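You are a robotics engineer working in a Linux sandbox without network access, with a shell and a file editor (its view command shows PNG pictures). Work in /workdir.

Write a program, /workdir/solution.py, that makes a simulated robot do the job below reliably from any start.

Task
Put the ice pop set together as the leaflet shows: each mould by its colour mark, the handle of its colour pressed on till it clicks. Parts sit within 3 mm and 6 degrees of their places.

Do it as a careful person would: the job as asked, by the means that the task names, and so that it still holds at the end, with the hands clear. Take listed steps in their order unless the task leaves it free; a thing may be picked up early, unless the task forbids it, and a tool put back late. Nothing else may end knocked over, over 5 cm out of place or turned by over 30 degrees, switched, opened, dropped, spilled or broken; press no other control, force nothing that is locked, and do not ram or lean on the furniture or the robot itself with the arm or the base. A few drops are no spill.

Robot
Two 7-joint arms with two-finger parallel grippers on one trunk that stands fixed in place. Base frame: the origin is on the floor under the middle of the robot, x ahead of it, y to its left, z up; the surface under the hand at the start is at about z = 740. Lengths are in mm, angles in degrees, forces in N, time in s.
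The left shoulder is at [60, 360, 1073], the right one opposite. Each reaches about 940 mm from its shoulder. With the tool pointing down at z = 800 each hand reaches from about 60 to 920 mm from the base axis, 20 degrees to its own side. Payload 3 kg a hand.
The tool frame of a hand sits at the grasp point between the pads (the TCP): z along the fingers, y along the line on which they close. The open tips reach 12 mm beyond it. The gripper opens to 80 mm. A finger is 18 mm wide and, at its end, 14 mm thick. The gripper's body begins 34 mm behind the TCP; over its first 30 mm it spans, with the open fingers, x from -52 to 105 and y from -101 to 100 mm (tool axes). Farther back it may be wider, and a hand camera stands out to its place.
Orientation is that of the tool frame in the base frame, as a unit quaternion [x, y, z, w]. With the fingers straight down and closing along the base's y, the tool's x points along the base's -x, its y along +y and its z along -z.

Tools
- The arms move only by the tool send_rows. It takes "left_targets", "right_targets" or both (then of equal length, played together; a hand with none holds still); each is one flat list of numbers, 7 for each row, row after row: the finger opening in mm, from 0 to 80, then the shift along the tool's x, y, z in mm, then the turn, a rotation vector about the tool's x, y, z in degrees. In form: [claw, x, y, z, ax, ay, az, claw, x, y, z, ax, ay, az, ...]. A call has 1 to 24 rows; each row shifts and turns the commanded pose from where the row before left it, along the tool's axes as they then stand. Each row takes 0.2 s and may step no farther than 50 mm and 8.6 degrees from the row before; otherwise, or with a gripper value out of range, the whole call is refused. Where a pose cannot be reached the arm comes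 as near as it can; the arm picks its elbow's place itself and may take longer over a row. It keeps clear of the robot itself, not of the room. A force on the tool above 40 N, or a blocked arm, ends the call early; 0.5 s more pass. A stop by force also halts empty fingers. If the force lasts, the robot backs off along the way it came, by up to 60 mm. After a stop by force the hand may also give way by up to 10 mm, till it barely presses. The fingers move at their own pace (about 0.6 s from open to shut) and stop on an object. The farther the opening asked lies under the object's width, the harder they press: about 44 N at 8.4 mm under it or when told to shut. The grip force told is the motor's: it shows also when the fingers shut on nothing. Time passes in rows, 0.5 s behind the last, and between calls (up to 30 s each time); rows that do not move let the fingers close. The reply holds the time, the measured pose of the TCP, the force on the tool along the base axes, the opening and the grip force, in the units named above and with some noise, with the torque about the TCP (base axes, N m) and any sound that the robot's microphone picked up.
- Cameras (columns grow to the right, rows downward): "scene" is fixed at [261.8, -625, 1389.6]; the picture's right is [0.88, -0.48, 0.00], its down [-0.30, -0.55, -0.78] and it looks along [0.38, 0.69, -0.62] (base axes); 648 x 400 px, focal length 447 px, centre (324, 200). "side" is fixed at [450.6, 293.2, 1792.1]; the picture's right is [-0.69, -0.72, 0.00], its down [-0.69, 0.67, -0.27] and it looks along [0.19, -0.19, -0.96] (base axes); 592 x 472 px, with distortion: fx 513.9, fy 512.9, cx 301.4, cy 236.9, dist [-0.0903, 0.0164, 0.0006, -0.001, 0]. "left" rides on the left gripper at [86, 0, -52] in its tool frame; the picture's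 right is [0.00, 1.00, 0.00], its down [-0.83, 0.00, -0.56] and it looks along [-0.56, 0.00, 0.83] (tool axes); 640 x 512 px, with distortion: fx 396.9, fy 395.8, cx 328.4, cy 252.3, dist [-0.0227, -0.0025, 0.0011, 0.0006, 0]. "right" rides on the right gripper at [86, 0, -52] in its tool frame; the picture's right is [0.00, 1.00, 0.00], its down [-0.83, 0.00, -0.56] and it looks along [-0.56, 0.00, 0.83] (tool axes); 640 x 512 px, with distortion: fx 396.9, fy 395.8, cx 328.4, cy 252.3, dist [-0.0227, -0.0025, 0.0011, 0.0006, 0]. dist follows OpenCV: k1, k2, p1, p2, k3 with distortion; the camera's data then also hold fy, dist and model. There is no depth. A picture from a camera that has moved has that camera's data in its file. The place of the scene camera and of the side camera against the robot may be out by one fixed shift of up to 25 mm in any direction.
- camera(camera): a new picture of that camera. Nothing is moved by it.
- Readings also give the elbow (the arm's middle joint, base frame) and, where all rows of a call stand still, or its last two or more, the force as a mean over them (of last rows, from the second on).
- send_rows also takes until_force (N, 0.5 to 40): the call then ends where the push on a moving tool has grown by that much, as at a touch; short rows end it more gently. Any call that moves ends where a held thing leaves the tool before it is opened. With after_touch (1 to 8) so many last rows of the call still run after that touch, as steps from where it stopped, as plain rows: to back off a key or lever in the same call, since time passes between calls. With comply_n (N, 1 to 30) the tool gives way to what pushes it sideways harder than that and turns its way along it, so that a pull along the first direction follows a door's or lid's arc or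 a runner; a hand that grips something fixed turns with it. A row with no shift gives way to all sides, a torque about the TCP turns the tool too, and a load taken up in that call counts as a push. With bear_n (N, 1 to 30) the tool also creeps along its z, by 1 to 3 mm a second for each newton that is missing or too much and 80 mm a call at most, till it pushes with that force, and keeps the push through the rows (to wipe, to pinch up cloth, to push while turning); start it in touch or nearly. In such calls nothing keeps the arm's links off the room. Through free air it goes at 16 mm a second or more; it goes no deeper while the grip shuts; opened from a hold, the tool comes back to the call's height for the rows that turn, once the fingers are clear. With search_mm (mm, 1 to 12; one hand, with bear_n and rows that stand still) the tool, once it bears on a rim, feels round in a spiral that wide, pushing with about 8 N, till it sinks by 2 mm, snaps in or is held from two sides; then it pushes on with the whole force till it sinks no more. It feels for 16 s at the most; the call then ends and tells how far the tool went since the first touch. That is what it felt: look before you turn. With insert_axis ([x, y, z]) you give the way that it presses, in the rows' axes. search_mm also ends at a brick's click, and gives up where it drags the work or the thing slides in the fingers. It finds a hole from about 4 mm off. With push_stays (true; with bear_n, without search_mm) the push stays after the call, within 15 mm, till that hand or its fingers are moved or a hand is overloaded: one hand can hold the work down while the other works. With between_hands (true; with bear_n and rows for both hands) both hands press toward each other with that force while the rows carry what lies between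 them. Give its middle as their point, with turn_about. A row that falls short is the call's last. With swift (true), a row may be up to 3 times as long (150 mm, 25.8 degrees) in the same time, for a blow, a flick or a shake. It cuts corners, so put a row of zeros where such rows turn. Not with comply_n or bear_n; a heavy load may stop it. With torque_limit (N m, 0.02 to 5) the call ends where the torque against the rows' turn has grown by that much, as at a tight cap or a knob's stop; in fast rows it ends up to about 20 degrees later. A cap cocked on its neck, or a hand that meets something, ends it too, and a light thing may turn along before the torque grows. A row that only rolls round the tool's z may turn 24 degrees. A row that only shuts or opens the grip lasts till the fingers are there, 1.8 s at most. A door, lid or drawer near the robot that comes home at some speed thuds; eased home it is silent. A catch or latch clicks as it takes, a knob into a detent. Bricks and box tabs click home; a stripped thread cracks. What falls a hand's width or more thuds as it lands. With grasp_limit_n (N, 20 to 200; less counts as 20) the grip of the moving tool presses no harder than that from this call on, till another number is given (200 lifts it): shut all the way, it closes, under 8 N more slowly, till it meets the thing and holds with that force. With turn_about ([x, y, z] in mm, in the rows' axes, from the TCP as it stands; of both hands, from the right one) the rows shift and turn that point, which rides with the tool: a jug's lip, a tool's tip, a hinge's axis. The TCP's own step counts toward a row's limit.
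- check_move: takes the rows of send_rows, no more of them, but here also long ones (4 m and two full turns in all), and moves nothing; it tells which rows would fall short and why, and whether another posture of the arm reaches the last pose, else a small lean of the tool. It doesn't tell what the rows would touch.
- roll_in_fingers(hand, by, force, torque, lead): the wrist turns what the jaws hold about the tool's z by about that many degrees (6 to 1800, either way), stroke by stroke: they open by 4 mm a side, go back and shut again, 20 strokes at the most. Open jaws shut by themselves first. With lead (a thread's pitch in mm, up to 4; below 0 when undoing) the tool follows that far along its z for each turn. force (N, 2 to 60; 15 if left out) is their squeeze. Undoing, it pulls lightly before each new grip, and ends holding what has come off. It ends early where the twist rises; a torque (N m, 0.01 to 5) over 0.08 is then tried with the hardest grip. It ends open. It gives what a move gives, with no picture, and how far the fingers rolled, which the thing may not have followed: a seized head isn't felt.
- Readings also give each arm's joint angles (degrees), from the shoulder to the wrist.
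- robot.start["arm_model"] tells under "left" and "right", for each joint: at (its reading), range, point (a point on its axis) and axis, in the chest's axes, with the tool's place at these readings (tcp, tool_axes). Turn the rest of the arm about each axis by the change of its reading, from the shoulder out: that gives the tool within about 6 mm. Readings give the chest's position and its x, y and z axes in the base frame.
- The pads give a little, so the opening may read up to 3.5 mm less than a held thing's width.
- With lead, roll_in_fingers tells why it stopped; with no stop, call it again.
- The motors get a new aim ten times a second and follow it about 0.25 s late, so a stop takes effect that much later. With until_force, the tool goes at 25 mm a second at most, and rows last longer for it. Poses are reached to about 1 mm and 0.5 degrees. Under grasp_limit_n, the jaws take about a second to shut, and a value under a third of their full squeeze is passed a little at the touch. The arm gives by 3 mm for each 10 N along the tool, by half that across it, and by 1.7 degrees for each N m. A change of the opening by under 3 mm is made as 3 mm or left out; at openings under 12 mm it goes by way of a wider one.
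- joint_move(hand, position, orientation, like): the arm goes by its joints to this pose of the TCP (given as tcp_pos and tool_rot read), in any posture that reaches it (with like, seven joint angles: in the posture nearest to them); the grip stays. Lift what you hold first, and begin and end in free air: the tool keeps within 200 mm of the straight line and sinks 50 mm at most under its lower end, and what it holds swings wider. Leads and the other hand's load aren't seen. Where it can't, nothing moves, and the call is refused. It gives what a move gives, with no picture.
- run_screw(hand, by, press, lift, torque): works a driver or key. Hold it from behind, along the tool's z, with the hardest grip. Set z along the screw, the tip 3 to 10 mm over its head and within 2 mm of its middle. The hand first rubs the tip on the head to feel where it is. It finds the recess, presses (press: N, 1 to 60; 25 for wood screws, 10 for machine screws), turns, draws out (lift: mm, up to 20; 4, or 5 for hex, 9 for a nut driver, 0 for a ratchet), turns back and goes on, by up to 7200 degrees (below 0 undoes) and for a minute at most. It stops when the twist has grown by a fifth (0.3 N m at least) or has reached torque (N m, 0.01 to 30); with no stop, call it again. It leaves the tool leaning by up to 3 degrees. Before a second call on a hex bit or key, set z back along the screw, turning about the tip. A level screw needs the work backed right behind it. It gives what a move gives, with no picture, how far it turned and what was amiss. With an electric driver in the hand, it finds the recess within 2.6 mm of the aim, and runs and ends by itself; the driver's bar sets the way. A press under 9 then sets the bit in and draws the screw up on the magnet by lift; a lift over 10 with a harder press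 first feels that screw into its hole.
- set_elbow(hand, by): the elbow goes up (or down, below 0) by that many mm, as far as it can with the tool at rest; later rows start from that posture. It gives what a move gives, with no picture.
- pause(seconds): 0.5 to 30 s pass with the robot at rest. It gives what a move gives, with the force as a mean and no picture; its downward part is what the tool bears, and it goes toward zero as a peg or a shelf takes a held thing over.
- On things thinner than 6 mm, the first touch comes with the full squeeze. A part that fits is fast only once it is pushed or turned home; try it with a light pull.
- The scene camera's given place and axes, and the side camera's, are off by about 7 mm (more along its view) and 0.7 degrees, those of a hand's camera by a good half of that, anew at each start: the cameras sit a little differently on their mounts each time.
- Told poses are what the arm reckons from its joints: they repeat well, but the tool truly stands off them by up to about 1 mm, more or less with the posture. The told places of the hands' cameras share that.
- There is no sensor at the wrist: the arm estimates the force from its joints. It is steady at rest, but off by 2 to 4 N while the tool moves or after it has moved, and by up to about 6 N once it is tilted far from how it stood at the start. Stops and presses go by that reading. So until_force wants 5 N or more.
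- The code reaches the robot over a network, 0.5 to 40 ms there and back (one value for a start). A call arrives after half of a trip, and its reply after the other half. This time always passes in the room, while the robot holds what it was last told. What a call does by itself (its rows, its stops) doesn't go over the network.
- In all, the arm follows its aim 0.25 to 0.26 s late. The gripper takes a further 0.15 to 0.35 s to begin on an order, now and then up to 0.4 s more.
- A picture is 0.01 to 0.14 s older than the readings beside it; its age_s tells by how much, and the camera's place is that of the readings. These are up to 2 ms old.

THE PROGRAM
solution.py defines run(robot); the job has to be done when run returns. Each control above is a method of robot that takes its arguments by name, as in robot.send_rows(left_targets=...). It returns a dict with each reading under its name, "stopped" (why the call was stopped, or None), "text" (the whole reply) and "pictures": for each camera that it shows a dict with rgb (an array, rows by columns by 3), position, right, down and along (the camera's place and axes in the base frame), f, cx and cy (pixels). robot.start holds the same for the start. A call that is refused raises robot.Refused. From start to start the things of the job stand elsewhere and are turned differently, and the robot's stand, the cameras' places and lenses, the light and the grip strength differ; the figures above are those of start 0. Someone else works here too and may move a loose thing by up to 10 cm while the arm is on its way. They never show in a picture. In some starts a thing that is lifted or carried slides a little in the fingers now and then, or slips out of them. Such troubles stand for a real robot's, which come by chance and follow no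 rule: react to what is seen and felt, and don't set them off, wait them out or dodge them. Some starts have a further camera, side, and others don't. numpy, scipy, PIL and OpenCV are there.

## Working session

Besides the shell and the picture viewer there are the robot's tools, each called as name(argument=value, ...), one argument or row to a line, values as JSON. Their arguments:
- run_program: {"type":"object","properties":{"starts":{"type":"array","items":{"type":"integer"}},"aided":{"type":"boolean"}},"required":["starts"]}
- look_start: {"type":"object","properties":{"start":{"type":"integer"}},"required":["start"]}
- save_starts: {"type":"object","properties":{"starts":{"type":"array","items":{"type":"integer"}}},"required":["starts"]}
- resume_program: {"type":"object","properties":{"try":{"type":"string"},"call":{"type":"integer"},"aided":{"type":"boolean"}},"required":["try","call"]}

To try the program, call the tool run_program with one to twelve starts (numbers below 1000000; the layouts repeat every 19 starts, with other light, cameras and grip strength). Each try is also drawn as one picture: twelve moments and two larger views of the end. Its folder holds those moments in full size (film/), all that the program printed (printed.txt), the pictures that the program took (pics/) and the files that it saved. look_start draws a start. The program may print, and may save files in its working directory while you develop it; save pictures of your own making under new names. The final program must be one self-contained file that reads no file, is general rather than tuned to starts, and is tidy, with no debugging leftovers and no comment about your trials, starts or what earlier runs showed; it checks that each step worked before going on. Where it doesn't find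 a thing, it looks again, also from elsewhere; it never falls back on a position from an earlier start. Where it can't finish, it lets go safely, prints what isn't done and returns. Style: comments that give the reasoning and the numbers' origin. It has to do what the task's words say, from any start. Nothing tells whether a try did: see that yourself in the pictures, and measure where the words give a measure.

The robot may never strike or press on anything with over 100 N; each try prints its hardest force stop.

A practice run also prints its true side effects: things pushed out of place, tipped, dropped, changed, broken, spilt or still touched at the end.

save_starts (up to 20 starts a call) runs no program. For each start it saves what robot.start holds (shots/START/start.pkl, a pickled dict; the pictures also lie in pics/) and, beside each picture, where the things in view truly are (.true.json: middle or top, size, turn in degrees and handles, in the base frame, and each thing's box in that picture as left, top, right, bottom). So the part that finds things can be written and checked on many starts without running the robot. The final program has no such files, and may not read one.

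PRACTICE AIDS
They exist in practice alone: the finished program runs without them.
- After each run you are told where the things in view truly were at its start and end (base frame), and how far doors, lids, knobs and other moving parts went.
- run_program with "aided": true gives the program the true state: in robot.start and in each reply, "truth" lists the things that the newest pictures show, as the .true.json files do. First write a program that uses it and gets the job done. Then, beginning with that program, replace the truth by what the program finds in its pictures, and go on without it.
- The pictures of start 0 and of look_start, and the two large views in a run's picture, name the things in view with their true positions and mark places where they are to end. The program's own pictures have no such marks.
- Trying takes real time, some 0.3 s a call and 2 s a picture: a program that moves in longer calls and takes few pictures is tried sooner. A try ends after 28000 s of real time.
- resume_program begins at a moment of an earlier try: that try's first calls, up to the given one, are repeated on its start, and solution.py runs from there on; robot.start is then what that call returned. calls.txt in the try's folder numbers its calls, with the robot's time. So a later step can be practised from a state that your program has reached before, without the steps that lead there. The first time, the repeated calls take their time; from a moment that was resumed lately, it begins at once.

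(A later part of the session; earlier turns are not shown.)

```bash
cd /workdir && cat src/d_*.py src/e_*.py src/f_*.py
```

```text
# ---------------------------------------------------------------------------------------------
# Arms
# ---------------------------------------------------------------------------------------------

class Kinematics:
    """One arm's joints, from the robot's own arm model."""

    # An easy posture with the elbow up and the tool down, and how much straying from it counts.
    EASY = np.array([10., 15, 0, 110, 0, 55, -10])
    STRAY = np.array([.7, .5, 1.1, .5, .8, .7, .35]) / 90

    def __init__(self, start, side):
        model = start['arm_model'][side]
        chest = frame(start['chest axes'], start['chest position'])
        self.at = np.array(model['at'])
        self.low, self.high = np.transpose(model['range'])
        # 8 degrees are kept from every stop, and the elbow stays 12 short of straight (at 27).
        self.limits = self.low + 8, self.high - 8
        self.limits[0][3] = 39
        self.points = moved(chest, np.array(model['point']))
        self.axes = unit(np.array(model['axis']) @ chest[:3, :3].T)
        self.tool = chest @ frame(model['tool_axes'], model['tcp'])
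        self.crosses = np.cross(np.eye(3), self.axes[:, None])
        # Boxes round the upper arm, the forearm, the housing at its end and the wrist, each with
        # the number of the joint that carries it.
        shoulder, elbow, wrist = self.points[[1, 3, 5]]
        upper = frame([np.cross(self.axes[3], self.axes[2]), self.axes[3], self.axes[2]], shoulder)
        upper_length = (inv(upper) @ np.r_[elbow, 1])[2]
        along = self.axes[4] * np.sign(self.axes[4] @ (wrist - elbow))
        fore = frame([np.cross(self.axes[5], along), self.axes[5], along], wrist)
        out = unit(np.cross(self.axes[5], self.tool[:3, 2]))
        out *= np.sign(out @ (self.points[6] - wrist))
        last = frame([out, np.cross(self.tool[:3, 2], out), self.tool[:3, 2]], wrist)
        self.bodies = np.array([upper @ box(-70, 70, -70, 70, 0, upper_length), shift(*elbow) @ slab(150, 150, -75, 75),
                                fore @ box(-60, 60, -60, 60, -384, -150), fore @ box(-55, 55, -120, 120, -200, 55),
                                last @ box(-50, 135, -55, 55, -80, 55)])
        self.carriers = [2, 2, 4, 4, 5]

    def links(self, joints):
        """How each link has moved from the model's posture (postures x 7 x 4 x 4)."""
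        angle = np.radians(joints - self.at)[..., None, None]
        turned = np.eye(3) + np.sin(angle) * self.crosses + (1 - np.cos(angle)) * (self.crosses @ self.crosses)
        out = np.zeros(joints.shape + (4, 4))
        out[..., :3, :3], out[..., 3, 3] = turned, 1
        out[..., :3, 3] = self.points - (turned @ self.points[..., None])[..., 0]
        for joint in range(1, 7):
            out[:, joint] = out[:, joint - 1] @ out[:, joint]
        return out

    def tools(self, joints):
        return self.links(joints)[:, 6] @ self.tool

    def boxes(self, joints, load):
        """Boxes of the arm in each posture, followed by those of `load` (given in the tool frame)."""
        links = self.links(joints)
        return np.concatenate([links[:, self.carriers] @ self.bodies, links[:, 6:] @ self.tool @ load], 1)

    def strain(self, joints):
        """How awkward each posture is: far from the easy one, near a stop or nearly stretched out."""
        room = np.minimum(joints - self.low, self.high - joints)
        return ((((joints - self.EASY) * self.STRAY) ** 2).sum(-1) + (np.maximum(0, 1 - room / 25) ** 2).sum(-1) * 2
                + np.maximum(0, 1 - (joints[..., 3] - 35) / 25) ** 2)

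    def solve(self, targets, seeds, ease=.25, rounds=36):
        """Postures for the targets by damped least squares, and whether each got there."""
        low, high = self.limits
        joints = np.clip(seeds, low, high)
        for count in range(rounds + 1):
            links = self.links(joints)
            tools = links[:, 6] @ self.tool
            # A degree of turn counts like 3.5 mm of shift: the tool is about 200 mm from the wrist.
            error = np.c_[targets[:, :3, 3] - tools[:, :3, 3], untwist(targets @ inv(tools))[:, 3:] * 3.5]
            if count == rounds:
                return joints, norm(error, axis=1) < 1.5
            axes = (links[..., :3, :3] @ self.axes[..., None])[..., 0]
            points = (links[..., :3, :3] @ self.points[..., None])[..., 0] + links[..., :3, 3]
            rates = np.concatenate([np.cross(axes, tools[:, None, :3, 3] - points) * np.pi / 180, axes * 3.5], -1)
            # The spare joint eases the posture, except in the last rounds.
            wish = ((self.EASY - joints) * (self.STRAY * 90) ** 2 + 2 * np.maximum(0, low + 17 - joints)
                    - 2 * np.maximum(0, joints - high + 17)) * (ease if count < rounds - 6 else 0)
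            for _ in range(2):
                rest = error - (wish[:, None] @ rates)[:, 0]
                gain = np.linalg.solve(np.swapaxes(rates, 1, 2) @ rates + .1 * np.eye(6), rest[..., None])
                step = wish + (rates @ gain)[..., 0]
                stuck = ((joints <= low) & (step < 0)) | ((joints >= high) & (step > 0))
                if not stuck.any():
                    break
                rates, wish = rates * ~stuck[..., None], wish * ~stuck
            step /= np.maximum(1, np.abs(step).max(1, keepdims=True) / 25)
            joints = np.clip(joints + step, low, high)

    def postures(self, targets, near):
        """Several postures for each target (targets x 6 x 7) and their strain (inf: not reached)."""
        seeds = np.array([near] + [self.EASY + [0, 0, 0, 0, bend, 0, roll] for bend, roll in
                                   ((0, 70), (0, -130), (90, -110), (-90, 60), (130, 20))])
        joints, reached = self.solve(np.repeat(targets, len(seeds), 0), np.tile(seeds, (len(targets), 1)))
        strain = np.where(reached, self.strain(joints), np.inf)
        return joints.reshape(-1, len(seeds), 7), strain.reshape(-1, len(seeds))



class Trouble(Exception):
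    """A step did not work as planned; the job looks again and tries anew."""


class DeadEnd(Trouble):
    """Trying anew at once would be of no use; the job goes on with other parts first."""


# The arm's force reading is off by up to 6 N, so this is about the least that surely is a touch.
TOUCH = 9.


class Hand:
    """One arm with its gripper and camera: readings, moves, and what it holds."""

    def __init__(self, robot, readings, world, side):
        self.robot, self.readings, self.world, self.side = robot, readings, world, side
        self.arm, self.camera = Kinematics(robot.start, side), Camera()
        self.other = None
        self.aim = self.pose          # the commanded pose, from which the next rows start
        self.order = 80.              # the opening last asked for
        self.part = None
        self.grasp = None             # pose of the tool in the frame of the held part
        self.snapped = False          # a click has been heard in one of its calls
        self.outward = 1 if side == 'left' else -1
        # It waits high over its own end of the table.
        self.home = shift(450, 420 * self.outward, 1060) @ turn(y=180)
        self.home_posture = self.arm.solve(self.home[None], self.arm.EASY[None])[0][0]

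    pose = property(lambda self: frame(Rotation.from_quat(self.read('tool_rot')).as_matrix().T, self.read('tcp_pos')))
    joints = property(lambda self: self.read('joint angles'))
    opening = property(lambda self: float(self.read('gripper_width')))
    part_pose = property(lambda self: self.pose @ inv(self.grasp))

    def read(self, name):
        return np.array(self.readings[f'{self.side}_{name}'], float)

    def call(self, control, **arguments):
        try:
            reply = getattr(self.robot, control)(**arguments)
        except self.robot.Refused as refusal:
            raise Trouble(f'the {self.side} arm refused {control}: {refusal}')
        self.readings.update(reply)
        self.snapped |= 'snap' in reply['text']
        return reply

    def photo(self):
        """Take a picture and let the world model check itself against it."""
        picture = self.call('camera', camera=self.side)['pictures'][self.side]
        other = self.other
        robot = np.concatenate([self.pose @ gripper(self.opening)[:2 * len(FINGER)],
                                other.arm.boxes(other.joints[None], gripper(other.opening))[0]])
        view = View(picture, self.camera, robot, [(hand.part, hand.part_pose) for hand in (self, other) if hand.part])
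        self.world.add(view)
        return view

    def load(self):
        """Boxes of the gripper and of what it holds, in the tool frame."""
        own = gripper(self.opening)
        return np.concatenate([own, inv(self.grasp) @ self.part.shape.boxes]) if self.part else own

    def obstacles(self, without=None):
        """What a plan for this hand must avoid: the things, and the other arm at its waiting place."""
        other = self.other
        return np.concatenate([self.world.boxes(without), other.arm.boxes(other.home_posture[None], other.load())[0]])

    def check_hold(self):
        """Jaws that have shut to under 1.2 mm hold nothing: the thinnest piece, the stick, is 3 mm."""
        if self.part and self.opening < 1.2:
            part, near, self.part = self.part, self.part_pose[:3, 3], None
            self.world.forget(part, near)
            raise Trouble(f'the {part} slipped out of the {self.side} hand')

    def rows(self, target, step):
        """Rows along the straight line from the commanded pose to the target."""
        six = untwist(inv(self.aim) @ target)
        count = int(max(1, np.ceil(norm(six[:3]) / step), np.ceil(norm(six[3:]) / 7)))
        spin = six[3:] / count
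        return [[self.order, *(six[:3] / count) @ turn(*spin * k)[:3, :3], *spin] for k in range(count)]

    def still(self, count):
        return [[self.order, 0, 0, 0, 0, 0, 0]] * count

    def send(self, rows, **options):
        return self.call('send_rows', **{self.side + '_targets': [float(v) for row in rows for v in row]}, **options)

    def arrive(self, reply, target):
        """Note where a move has left the commanded pose. After a stop, emptied jaws get time to shut."""
        self.aim = self.pose if reply['stopped'] or 'out of reach' in reply['text'] else target
        if reply['stopped'] and self.part:
            self.send(self.still(4))
        self.check_hold()

    def line(self, target, step=15., **options):
        """Go straight to the target and come to rest. Returns the reply; it tells of a stop."""
        rows = self.rows(target, step) + self.still(0 if options else 2)
        for first in range(0, len(rows), 24):
            reply = self.send(rows[first:first + 24], **options)
            if reply['stopped']:
                break
        self.arrive(reply, target)
        return reply

    def is_at(self, target):
        """Whether the tool is at the target, within a few times the arm's 1 mm and 0.5 degrees."""
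        distance, angle = apart(self.pose, target)
        return distance < 3 and angle < 2

    def creep(self, target):
        """Go straight to the target, ready to stop at a touch. Returns whether it got there."""
        return not self.line(target, step=5., until_force=TOUCH)['stopped'] and self.is_at(target)

    def jaws(self, opening):
        if opening != self.order:
            self.order = float(opening)
            self.send(self.still(1))

    def options(self, path, around):
        """For tool paths (stops x paths x 4 x 4): the best posture at the first stop from which the arm
        can follow the path with its links clear, and its cost (inf: there is none)."""
        joints, cost = self.arm.postures(path[0], self.joints)
        which, seed = np.nonzero(np.isfinite(cost))
        now, strain = joints[which, seed], cost[which, seed]
        for targets in path if len(which) else []:
            later, reached = self.arm.solve(targets[which], now, ease=0, rounds=7)
            free = clearance(self.arm.boxes(later, GRIPPER[:0]), around, 8) >= 8
            smooth = np.abs(later - now).max(1) < 40
            now, strain = later, np.where(reached & free & smooth, np.maximum(strain, self.arm.strain(later)), np.inf)
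        cost[which, seed] = .3 * strain + np.abs(joints[which, seed] - self.joints).max(1) / 1000
        return joints[np.arange(len(cost)), cost.argmin(1)], cost.min(1)

    def route(self, goal):
        """Postures that lead to the goal posture without touching anything, or None."""
        load, other = self.load(), self.other
        around = np.concatenate([self.world.boxes(), other.arm.boxes(other.joints[None], other.load())[0]])
        ends = np.array([self.joints, goal])
        room = clearance(self.arm.boxes(ends, load), around) - 1.5

        def are_free(postures):
            # Keep 20 mm clear; near the two ends, nearly as much as there is room there.
            margin = np.minimum(20, (room + .4 * np.abs(postures[:, None] - ends).max(-1)).min(1))
            return clearance(self.arm.boxes(postures, load), around, 20) >= margin

        def is_open(first, last):
            return are_free(np.linspace(first, last, int(np.abs(last - first).max() / 1.5) + 2)).all()

        if is_open(*ends):
            return [goal]
        stops, costs = self.detours(ends)
        free = are_free(stops)
        stops, costs = np.concatenate([ends, stops[free]]), np.r_[0, 0, costs[free]]
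        lengths = np.abs(stops[:, None] - stops).max(-1) + (costs[:, None] + costs) / 2
        # Only the legs of the shortest route are checked; a blocked one is struck out.
        leg_is_open = functools.cache(lambda a, b: is_open(stops[a], stops[b]))
        for _ in range(600):
            onward, route = dijkstra(lengths, indices=1, return_predecessors=True)[1], [0]
            if onward[0] < 0:
                break
            while route[-1] != 1:
                route.append(onward[route[-1]])
            blocked = next((leg for leg in zip(route, route[1:]) if not leg_is_open(*leg)), None)
            if blocked is None:
                return list(stops[route[1:]])
            lengths[blocked] = lengths[blocked[::-1]] = np.inf
        return None

    def detours(self, ends):
        """Postures to go by, and what each counts in degrees of way: at each end a step up, back or
        outwards, high postures in between and, as a last resort, some scattered round the ends."""
        away, tools = np.array([-40, 60 * self.outward, 0]), self.arm.tools(ends)
        targets = np.concatenate([shift(z=50) @ tools, shift(z=120) @ tools, shift(z=220) @ tools, tools @ shift(z=-70),
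                                  tools @ shift(z=-150), shift(z=100) @ tools @ shift(z=-70), shift(-90, 0, 60) @ tools,
                                  shift(*away + [0, 0, 120]) @ tools, shift(*away * 2 + [0, 0, 200]) @ tools])
        asides, reached = self.arm.solve(targets, np.tile(ends, (len(targets) // 2, 1)), ease=0)
        high = [[swing, -12, 0, 122, 0, 70, ends[:, 6].mean()] for swing in (-35, -10, 35)]
        scattered = np.repeat(ends, 30, 0) + np.random.default_rng(0).normal(0, 12, (60, 7))
        stops = np.clip(np.concatenate([asides[reached], high, scattered]), *self.arm.limits)
        return stops, np.where(np.arange(len(stops)) < len(stops) - len(scattered), 5, 150)

    def leg(self, target, posture):
        """One leg of a route: by the joints or, if the robot finds no such way, by rows along the same path."""
        try:
            reply = self.call('joint_move', hand=self.side, position=target[:3, 3].tolist(), like=posture.tolist(),
                              orientation=Rotation.from_matrix(target[:3, :3]).as_quat().tolist())
        except Trouble:
            for tool in [*self.arm.tools(np.linspace(self.joints, posture, 6)[1:-1]), target]:
                reply = self.line(tool)
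                if reply['stopped']:
                    break
        self.arrive(reply, target)
        if reply['stopped']:
            raise Trouble(f'the {self.side} arm was stopped: {reply["stopped"]}')

    def travel(self, target, posture, opening=None):
        """Go through free air to the target pose. Empty jaws keep narrow on the way and take their opening there."""
        if opening and not self.part:
            self.jaws(min(opening, self.order))
        route = self.route(posture)
        if route is None:
            raise Trouble(f'the {self.side} arm has no free way')
        # Short legs keep the robot's own path close to the one that was checked.
        stops = []
        for start, end in zip([self.joints] + route, route):
            stops.extend(np.linspace(start, end, int(np.abs(end - start).max() / 60) + 2)[1:])
        for stop, tool in zip(stops, [*self.arm.tools(np.array(stops))[:-1], target]):
            self.leg(tool, stop)
        if opening and not self.part:
            self.order = float(opening)
        # The arm needs some 0.3 s to settle, and a picture may be 0.14 s old.
        self.send(self.still(1))
        self.check_hold()
        if apart(self.pose, target)[0] > 5:
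            self.aim = self.pose
            raise Trouble(f'the {self.side} arm fell short')

    def park(self):
        """Go to the waiting place; if the other arm bars the way, that one goes to its own first."""
        for hand in (self.other, self) if self.route(self.home_posture) is None else (self,):
            if np.abs(hand.joints - hand.home_posture).max() > 10:
                hand.travel(hand.home, hand.home_posture)


# ---------------------------------------------------------------------------------------------
# The model of the table
# ---------------------------------------------------------------------------------------------

class Part:
    """A mould or a handle."""

    def __init__(self, colour, shape):
        self.colour, self.shape = colour, shape
        self.pose = None         # where it rests; None while it is held or lost
        self.near = None         # where to look for it first
        self.doubted = False     # a picture has not shown it at its pose
        self.clicked = False
        self.done = False
        self.failures = []       # (step, hand, grasp) of what did not work

    def __str__(self):
        return f'{self.colour} {self.shape.name}'

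    def penalty(self, step, hand, grasps):
        """Extra cost for grasps like those with which this step has failed."""
        cost = np.zeros(len(grasps))
        for failed_step, failed_hand, grasp in self.failures:
            if (failed_step, failed_hand) == (step, hand):
                distance, angle = apart(grasp, grasps)
                cost += np.maximum(0, 1 - distance / 40 - angle / 60)
        return cost


class World:
    """Where everything is, as far as the pictures have told."""

    def __init__(self):
        self.parts = [Part(colour, shape) for shape in (MOULD, HANDLE) for colour in COLOURS]
        self.stand = self.drainer = self.leaflet = self.holes = None
        self.tray = np.zeros((0, 4, 4))
        # Until it has been seen, the arms keep out of all the room that the set may fill.
        self.unseen = [SET_ROOM, LEAFLET_ROOM]
        self.stand_doubted = False
        self.views = []          # the latest views, since anything was last known to have moved

    def fixtures(self):
        return np.concatenate([ROOM[:0]] + [pose @ boxes for pose, boxes in (
            (self.stand, STAND), (self.drainer, DRAINER), (self.leaflet, LEAFLET)) if pose is not None])

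    def boxes(self, without=None):
        parts = [part.pose @ part.shape.boxes for part in self.parts if part.pose is not None and part is not without]
        return np.concatenate([ROOM, np.reshape(self.unseen, (-1, 4, 4)), self.fixtures(), self.tray] + parts)

    def seat(self, part):
        return self.stand @ shift(*self.holes[part.colour]) @ shift(z=part.shape.seat)

    def is_seated(self, part):
        """Whether the part is seen within the task's 3 mm and 6 degrees, plus half as much for the error of sight."""
        distance, angle = apart(part.pose, self.seat(part) @ np.array([turn(), turn(z=180)]))
        return distance[0] < 4.5 and angle.min() < 9

    def set_stand(self, stand):
        self.stand = stand
        for part in self.parts:
            if part.done:
                part.pose = self.seat(part)

    def rest(self, part, pose):
        """Note where a part has been seen; a handle is done only if it has clicked, too."""
        if part.pose is None or change(pose, part.pose) > 8:
            part.failures = [failure for failure in part.failures if failure[0] != 'pick']
        part.pose, part.near, part.doubted = pose, pose[:3, 3], False
        part.done = self.is_seated(part) and (part.shape is MOULD or part.clicked)
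        if part.done:
            part.pose = self.seat(part)

    def forget(self, part, near):
        part.pose, part.near, part.doubted, part.done, self.views = None, near, False, False, []

    def places(self, view):
        """(part, pose) of all that is known to be there in a view."""
        return [(part, part.pose) for part in self.parts if part.pose is not None] + list(view.loads)

    def sight(self, view, part, slack=1., searching=False):
        """A view prepared for a part. A search must not take the leaflet's prints for it."""
        others = [(other, pose) for other, pose in self.places(view) if other is not part]
        twins = [(other.shape.pieces, pose) for other, pose in others if other.colour == part.colour]
        twins.append(([MARK_PIECES[norm(HOLES - self.holes[part.colour], axis=1).argmin()]], self.stand))
        if searching:
            twins.append(([moved(LEAFLET[0], CUBE)], self.leaflet))
        blockers = np.concatenate([view.robot, self.fixtures()] + [pose @ other.shape.boxes for other, pose in others])
        return Sight(view, part.colour, blockers, twins, slack)

    def add(self, view):
        """Keep a new view, and doubt each part of which it misses much."""
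        self.views = self.views[-15:] + [view]
        for part in self.parts:
            if part.pose is not None and not part.doubted and view.inside(view.project(part.pose[None, :3, 3]))[0]:
                sight = self.sight(view, part)
                # Close to the lens, a small error in a finger or a held part hides much of what is behind.
                sight.blockers = grown(sight.blockers, 3)
                shown, missing, _ = sight.overlap(part.shape, part.pose)
                part.doubted = missing > max(300, shown)

    def locate(self, part):
        """Seek a part in the latest views. Returns a place worth a closer look, if it is not sure."""
        views = self.views
        if len(views) < 2:
            return None
        pose, score = None, 0
        if part.pose is not None:
            showing = [view for view in views if view.inside(view.project(part.pose[None, :3, 3]))[0]]
            if len(showing) >= 2:
                pose, score = best_fit(part.shape, [part.pose], [self.sight(view, part) for view in showing])
        if score < GOOD_FIT:
            found = search(part.shape, [self.sight(view, part, searching=True) for view in views])
            pose, score = max((pose, score), found, key=lambda fit: fit[1])
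        # A fit deep within the table or a rack is false, however well it scores.
        solid = np.concatenate([ROOM[:1], self.stand @ STAND, self.drainer @ DRAINER])
        if score > FAIR_FIT and clearance((pose @ part.shape.boxes)[None], solid)[0] > -6:
            self.rest(part, pose)
            return None
        return pose[:3, 3] if score > .2 else None

    def fit_stand(self, views, stand, anchor=False):
        """Fit the stand, with what is seated in it, to the views. Returns its pose and the share that fits."""
        seated = [part for part in self.parts if part.done]
        pieces = MARK_PIECES + [moved(inv(self.stand) @ part.pose, piece) for part in seated for piece in part.shape.pieces]
        sights = []
        for view in views:
            others = [(part, pose) for part, pose in self.places(view) if part not in seated]
            blockers = np.concatenate([view.robot, stand @ shift(z=-.3) @ STAND] + [pose @ part.shape.boxes for part, pose in others])
            sights.append(Sight(view, 'any', blockers, [(part.shape.pieces, pose) for part, pose in others]))
        return refine(pieces, stand, sights, 10, ON_TABLE, anchor=anchor)

    def fit_drainer(self, views, drainer):
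        blockers = np.concatenate([self.stand @ STAND, drainer @ DRAINER[1:]])
        sights = [Sight(view, 'teal', np.concatenate([view.robot, blockers])) for view in views]
        for sight in sights:
            # Where a part covers the foot's rim, the picture tells nothing of it.
            sight.twins = ndimage.binary_dilation(ndimage.binary_opening(sight.view.masks['any']), iterations=3)
        return refine(FOOT_PIECES, drainer, sights, 10, ON_TABLE)

    def lay_tray(self):
        """The tray is a low slab under the moulds: its rim is 26 mm beyond them at the most."""
        poses = np.array([part.pose for part in self.parts if part.shape is MOULD and part.pose is not None and not part.done])
        if len(poses):
            way = np.median(poses[:, :2, 2], 0)
            place = flat(0, 0, np.degrees(np.arctan2(way[1], way[0])))
            points = moved(inv(place) @ poses, MOULD.points).reshape(-1, 3)
            low, high = points.min(0) - 28, points.max(0) + 28
            self.tray = (place @ box(low[0], high[0], low[1], high[1], 0, TRAY_HEIGHT))[None]
```

```bash
cd /workdir && cat src/g_*.py
```

```text
# ---------------------------------------------------------------------------------------------
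# Planning. A cost of 1 is about the risk of one hand-over; inf means that it cannot be done.
# ---------------------------------------------------------------------------------------------

TURNS = twist(np.c_[np.zeros((2000, 3)), Rotation.random(2000, random_state=0).as_rotvec(degrees=True)])
# The hands meet low over the free front of the table, so that a part that slips stays on it.
MEETING_SPOTS = np.array([[x, y, z] for x in (460, 530) for y in (-130, 0, 130) for z in (860, 920, 980, 1040)], float)
# The jaws open 4 mm a side to let go of a seated part: its neighbours are near.
RELEASE = 8.


def swept(tools, load, around, ways):
    """Least gap of a load (one, or one for each tool pose) at the tool poses moved by each of the ways."""
    room = np.full(len(tools), 10.)
    load = np.broadcast_to(load, (len(tools),) + load.shape[-3:])
    for way in ways:
        open_ = room > 0
        room[open_] = np.minimum(room[open_], clearance(way(tools[open_])[:, None] @ load[open_], around, 10))
    return room


BACKWARDS = [lambda tools, by=by: tools @ shift(z=-by) for by in (0, 15, 35, STANDOFF)]
UPWARDS = [lambda tools, by=by: shift(z=by) @ tools for by in (0, 20, 50, 90)]


def plan_placing(hand, part, grasps, widths):
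    """For each grasp: the cost of placing the part with it, the part's pose on the stand when it is
    let go, and the arm's posture above that."""
    world, shape = hand.world, part.shape
    around = hand.obstacles(without=part)
    gaps, halves = np.transpose(list(itertools.product(shape.gaps, (0, 180))))
    releases = np.array([shift(z=gap) @ world.seat(part) @ turn(z=half) for gap, half in zip(gaps, halves)])
    release, grasp = np.nonzero(np.ones((len(releases), 1)) * (grasps[:, 2, 2] < .3) * (grasps[:, 2, 3] > 15))
    tools = releases[release] @ grasps[grasp]
    room = swept(tools, gripper(widths, widths + RELEASE)[grasp], around, UPWARDS)
    free = room > 2
    release, grasp, tools, room = release[free], grasp[free], tools[free], room[free]
    costs, postures = np.full((len(releases), len(grasps)), np.inf), np.zeros((len(releases), len(grasps), 7))
    if free.any():
        hovers = twist(np.outer(shape.hover - gaps[release], [0, 0, 1, 0, 0, 0])) @ tools
        postures[release, grasp], cost = hand.options([hovers, tools], around)
        # A mould should slide as little as may be; a handle is best pressed along the fingers.
        lean = np.degrees(np.arccos(np.clip(-tools[:, 2, 2], -1, 1)))
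        cost += (gaps[release] - shape.gaps[0]) / 25 if shape is MOULD else (lean / 55) ** 2
        costs[release, grasp] = cost + .6 * np.maximum(0, 1 - room / 6)
    best = costs.argmin(0)
    return (costs.min(0) + part.penalty('place', hand, grasps), inv(world.stand) @ releases[best],
            postures[best, np.arange(len(grasps))])


def passing_costs(shape, grasps, widths):
    """Cost of a hand-over from each of these grasps to each plain grasp of the other hand."""
    givers = grasps[:, None] @ gripper(widths, widths + PLAY)
    takers = shape.grasps[shape.grasps.plain]
    # With the tools less than 70 degrees apart the wrists would meet; 120 suits both arms.
    angles = np.degrees(np.arccos(np.clip(grasps[:, :3, 2] @ takers.pose[:, :3, 2].T, -1, 1)))
    costs = np.where(angles > 70, 1 + takers.cost + np.abs(angles - 120) / 200, np.inf)
    for column, taker in zip(costs.T, takers):
        some = np.isfinite(column)
        room = clearance(givers[some], taker.pose @ gripper(taker.width, taker.width + PLAY), 10)
        column[some] += np.where(room > 3, .5 * (1 - room / 10), np.inf)
    return costs


@functools.cache
def listed_passing_costs(shape):
    return passing_costs(shape, shape.grasps.pose, shape.grasps.width)


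def prospects(hands, part):
    """For each hand and listed grasp: the cost of getting the part into place from there, with up
    to three hand-overs."""
    grasps = part.shape.grasps
    placing = {hand: plan_placing(hand, part, grasps.pose, grasps.width)[0] for hand in hands}
    costs = placing
    for _ in range(3):
        taking = {hand: (costs[hand] + part.penalty('take', hand, grasps.pose))[grasps.plain] for hand in hands}
        costs = {hand: np.minimum(placing[hand], (listed_passing_costs(part.shape) + taking[hand.other]).min(1))
                 for hand in hands}
    return costs


def way_out(part, tool, square, width, around):
    """The best two shifts that take a gripped part out of its place, and their cost: straight up,
    or first along the part, along the fingers or sideways, as from under the drainer's top."""
    sideways = [[reach * np.cos(angle), reach * np.sin(angle), 5] for reach in (25, 60) for angle in np.arange(12) * np.pi / 6]
    firsts = np.array([[0, 0, 55], *np.outer([55, -55], part.pose[:3, 2]), -55 * tool[:3, 2]] + sideways)
    lasts = firsts * [1, 1, 0] + [0, 0, 95]
    shares = np.array([.05, .12, .25, .4, .6, .8, 1])[:, None, None]
    stops = np.concatenate([shares * firsts, firsts + shares * (lasts - firsts)])
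    shifts = twist(np.concatenate([stops, 0 * stops], -1)).reshape(-1, 1, 4, 4)
    # A skewed grip may or may not swing the part to the grasp `square`; only the table and the
    # racks' feet can hold it back without being moved.
    lying, swung = part.pose @ part.shape.boxes, tool @ inv(square) @ part.shape.boxes
    tall = around[moved(around, CUBE)[..., 2].max(1) > TABLE + 6]
    part_room = np.minimum(clearance(shifts @ lying, around, 6), clearance(shifts @ swung, tall, 6))
    # The part touches what it rests on, and may seem to overlap it by the error of sight.
    part_room -= min(0, clearance(lying[None], around)[0])
    room = np.minimum(part_room + 1, clearance(shifts @ tool @ gripper(width), around, 6)).reshape(len(stops), -1)
    costs = 1.5 * np.maximum(0, 1 - room / 6).mean(0) + np.maximum(0, 1 - room.min(0)) + norm(firsts[:, :2], axis=1) / 300
    best = costs.argmin()
    return [shift(*firsts[best]), shift(*lasts[best])], costs[best] if room.min(0)[best] > -2 else np.inf


def pick_obstacles(hand, part):
    """A mould may lie on the tray even if that has been moved, so the fingers stay above a rim's height."""
    around = hand.obstacles(without=part)
    floor = flat(*part.pose[:2, 3], 0) @ slab(170, 170, 0, TRAY_HEIGHT)
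    return np.concatenate([around, floor[None]]) if part.shape is MOULD else around


def plan_pick(hands, part):
    """The hand, grasp and way out with the least cost up to the part's place, or None.

    Next to the drainer the wide palm may need the tool skewed; the part then turns square to the pads.
    """
    listed, later = part.shape.grasps, prospects(hands, part)
    index, skew = np.transpose(list(itertools.product(range(len(listed)), range(-32, 33, 8))))
    back = twist(np.outer(listed.back[index], [0, 0, 1, 0, 0, 0]))
    grasps = listed.pose[index] @ back @ twist(np.outer(skew, [0, 0, 0, 1, 0, 0])) @ inv(back)
    widths, tools = listed.width[index], part.pose @ grasps
    openings = widths + PLAY + .4 * np.abs(skew)
    # Skewed by much more than its diagonal's 14 degrees, a stick gripped by its edges rolls over.
    risk = listed.cost[index] + np.abs(skew) / 20 + 2 * (np.abs(skew) > 16)
    choices = []
    for hand in hands:
        around = pick_obstacles(hand, part)
        cost = risk + later[hand][index] + part.penalty('pick', hand, grasps)
        some = np.flatnonzero(np.isfinite(cost) & (tools[:, 2, 2] < -.2))
        some = some[swept(grasps[some], gripper(openings[some]), part.shape.boxes, BACKWARDS) > 1]
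        room = swept(tools[some], gripper(widths[some], openings[some]), around, BACKWARDS)
        cost[some] += np.where(room > .3, 2 * np.maximum(0, 1 - room / 6) ** 2, np.inf)
        some = some[np.isfinite(cost[some])]
        if len(some):
            postures, strain = hand.options([tools[some] @ shift(z=-STANDOFF), tools[some], shift(z=95) @ tools[some]], around)
            choices += [(total, hand, k, posture) for total, k, posture in zip(cost[some] + strain, some, postures)]
    best, least = None, np.inf
    for cost, hand, k, posture in sorted(choices, key=lambda choice: choice[0])[:60]:
        if cost < least:
            square = listed.pose[index[k]]
            cost += way_out(part, tools[k], square, widths[k], hand.obstacles(without=part))[1]
            if cost < least:
                least = cost
                best = SimpleNamespace(hand=hand, grasp=grasps[k], square=square, width=widths[k], opening=openings[k],
                                       posture=posture, cost=cost)
    return best


def plan_meeting(giver, take):
    """Where the hands can meet for the other one's grasp `take`: the part's pose and both postures, or None."""
    taker, around, back = giver.other, giver.world.boxes(), shift(z=-STANDOFF)
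    giving, taking = gripper(giver.opening, giver.opening + PLAY), gripper(take.width, take.width + PLAY)
    if min(swept(giver.grasp[None], giving, take.pose @ taking, BACKWARDS),
           swept(take.pose[None], taking, giver.grasp @ giving, BACKWARDS)) < 3:
        return None
    # Each hand is at ease pointing forward, down and toward the other.
    ease = sum((TURNS @ grasp)[:, :3, 2] @ unit(np.array([.3, -.75 * hand.outward, -.6]))
               for hand, grasp in ((giver, giver.grasp), (taker, take.pose)))
    turns = TURNS[np.argsort(-ease)[:60]]
    poses = np.array([shift(*spot) @ one for spot in MEETING_SPOTS for one in turns])
    load = np.concatenate([giver.grasp @ giver.load(), giver.grasp @ back @ giving, take.pose @ back @ taking, take.pose @ taking])
    poses = poses[clearance(poses[:, None] @ load, around) >= 25]
    poses = poses[np.argsort(poses[:, 2, 3], kind='stable')[:600]]
    if not len(poses):
        return None
    holding, first = giver.options([poses @ giver.grasp, poses @ giver.grasp @ back], around)
    coming, second = taker.options([poses @ take.pose @ back, poses @ take.pose], around)
    costs = first + second + (poses[:, 2, 3] - TABLE) / 200
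    for k in np.argsort(costs)[:40]:
        if np.isfinite(costs[k]):
            there = taker.arm.solve(poses[k:k + 1] @ take.pose, coming[k:k + 1], ease=0, rounds=7)[0]
            arms = giver.arm.boxes(holding[k:k + 1], giving), taker.arm.boxes(there, taking)
            links = len(giver.arm.bodies)
            if all(clearance(one[:, :links], other[0])[0] > 10 for one, other in (arms, arms[::-1])):
                return SimpleNamespace(pose=poses[k], holding=holding[k], coming=coming[k], take=take)
    return None


def plan_hand_over(giver, limit):
    """The best hand-over that gets the held part into place for less than `limit`, or None."""
    part, taker = giver.part, giver.other
    grasps = part.shape.grasps
    later = prospects((giver, taker), part)[taker] + part.penalty('take', taker, grasps.pose)
    costs = passing_costs(part.shape, giver.grasp[None], np.array([giver.opening]))[0] + later[grasps.plain]
    meetings = (plan_meeting(giver, grasps[grasps.plain][k]) for k in np.argsort(costs)[:20] if costs[k] < limit)
    return next((meeting for meeting in meetings if meeting), None)


def plan_put_down(hand):
    """A tool pose that lays the held part low on a free place of the table, and the posture above it."""
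    tools, load = TURNS[TURNS[:, 2, 2] < -.6], hand.load()
    tools[:, 2, 3] = TABLE + 3 - moved(tools[:, None] @ load, CUBE)[..., 2].min((1, 2))
    tools = tools[np.argsort((tools @ inv(hand.grasp))[:, 2, 3])[:60]]
    tools = np.concatenate([shift(x, y * hand.outward) @ tools for x in (430, 490) for y in (-50, 100, 250)])
    around = hand.obstacles()
    postures, costs = hand.options([shift(z=80) @ tools, tools], around)
    costs += (tools @ inv(hand.grasp))[:, 2, 3] / 20 + np.where(swept(tools, load, around[1:], UPWARDS) >= 10, 0, np.inf)
    if not np.isfinite(costs.min()):
        raise DeadEnd(f'there is no free place to lay the {hand.part} down')
    return tools[costs.argmin()], postures[costs.argmin()]


# Turns of the tool for pictures from above, and for pictures from the side.
LOOKING = np.array([turn(z=yaw) @ turn(y=180 + pitch) @ turn(x=roll)
                    for yaw in range(-120, 121, 20) for pitch in (-20, 0, 17, 34, 55) for roll in (-30, 0, 30)])
WATCHING = np.array([turn(z=yaw) @ turn(y=180 + pitch) @ turn(x=roll)
                     for yaw in range(-150, 151, 15) for pitch in (-8, -20, -32, -44) for roll in (-20, 0, 20)])


def viewpoints(hand, turns, spot, distance, around):
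    """For each turn of the tool: its pose and the arm's posture with the camera aimed at the spot,
    the cost of that, and the direction of sight."""
    # The fingers fill the picture's lower corners, so the spot is put a little above the middle.
    cameras = turns @ HAND_CAMERA
    ways = cameras[:, :3, :3] @ unit(np.array([0, -.12, 1]))
    tools = turns.copy()
    tools[:, :3, 3] = spot - ways * distance - cameras[:, :3, 3]
    postures, costs = hand.options([tools], around)
    costs += np.where(clearance(hand.arm.boxes(postures, hand.load()), around, 20) >= 20, 0, np.inf)
    return tools, postures, costs, ways


def hidden_shares(tools, costs, points, blockers):
    """For each tool pose that can be taken: the share of the points that its camera cannot see."""
    origins = (tools @ HAND_CAMERA)[:, :3, 3]
    return np.array([np.mean(first_hit(origin, points - origin, blockers) < .97) if np.isfinite(cost) else 1.
                     for origin, cost in zip(origins, costs)])


def plan_looks(hand, points, distance, earlier, roll):
    """The best few (cost, hand, tool pose, posture) for a picture of the points from another side
    than the earlier views; with `roll`, also with the camera turned another way."""
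    spot = points.mean(0)
    tools, postures, costs, ways = viewpoints(hand, LOOKING, spot, distance, hand.obstacles())
    costs += np.maximum(0, np.degrees(np.arccos(-ways[:, 2])) - (35 if earlier else 15)) / 15
    costs += 2 * hidden_shares(tools, costs, points, hand.world.fixtures())
    for view in earlier:
        before = unit(spot - view.pose[:3, 3])
        costs += np.maximum(0, 45 - np.degrees(np.arccos(np.clip(ways @ before, -1, 1)))) / 25
        costs += roll * np.maximum(0, 100 - apart(view.pose, tools @ HAND_CAMERA)[1]) / 25
    costs += 3 * bool(hand.part)
    return [(costs[k], hand, tools[k], postures[k]) for k in np.argsort(costs)[:5] if np.isfinite(costs[k])]


def plan_watch(hand, low):
    """Tool pose and posture from which the other hand sees the held part and the stand, and stays
    clear of this hand on its way down to the tool pose `low`; or None.

    A part can slide and swing only across the jaws' line, which the holding hand's own camera sees
    edge on. So the other one looks along that line as nearly as it can.
    """
    world, part = hand.world, hand.part
    down = hand.arm.solve(low[None], hand.joints[None], ease=0, rounds=12)[0][0]
    arm = hand.arm.boxes(np.linspace(hand.joints, down, 3), np.concatenate([hand.load(), gripper(80.)]))
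    spot = (hand.part_pose[:3, 3] + world.seat(part)[:3, 3]) / 2
    plans = []
    for distance in (270, 340):
        tools, postures, costs, ways = viewpoints(hand.other, WATCHING, spot, distance, np.concatenate([world.boxes(), *arm]))
        costs += 4 * np.maximum(0, .8 - np.abs(ways @ hand.pose[:3, 1])) + distance / 200
        costs += 3 * hidden_shares(tools, costs, moved(hand.part_pose, part.shape.points[:30]), hand.pose @ gripper(hand.opening))
        # Seen more flatly than 25 degrees, the marks on the stand shrink to a few pixels.
        costs += 5 * np.maximum(0, .42 + ways[:, 2])
        plans.append((costs.min(), tools[costs.argmin()], postures[costs.argmin()]))
    cost, tool, posture = min(plans, key=lambda plan: plan[0])
    return (tool, posture) if np.isfinite(cost) else None
```

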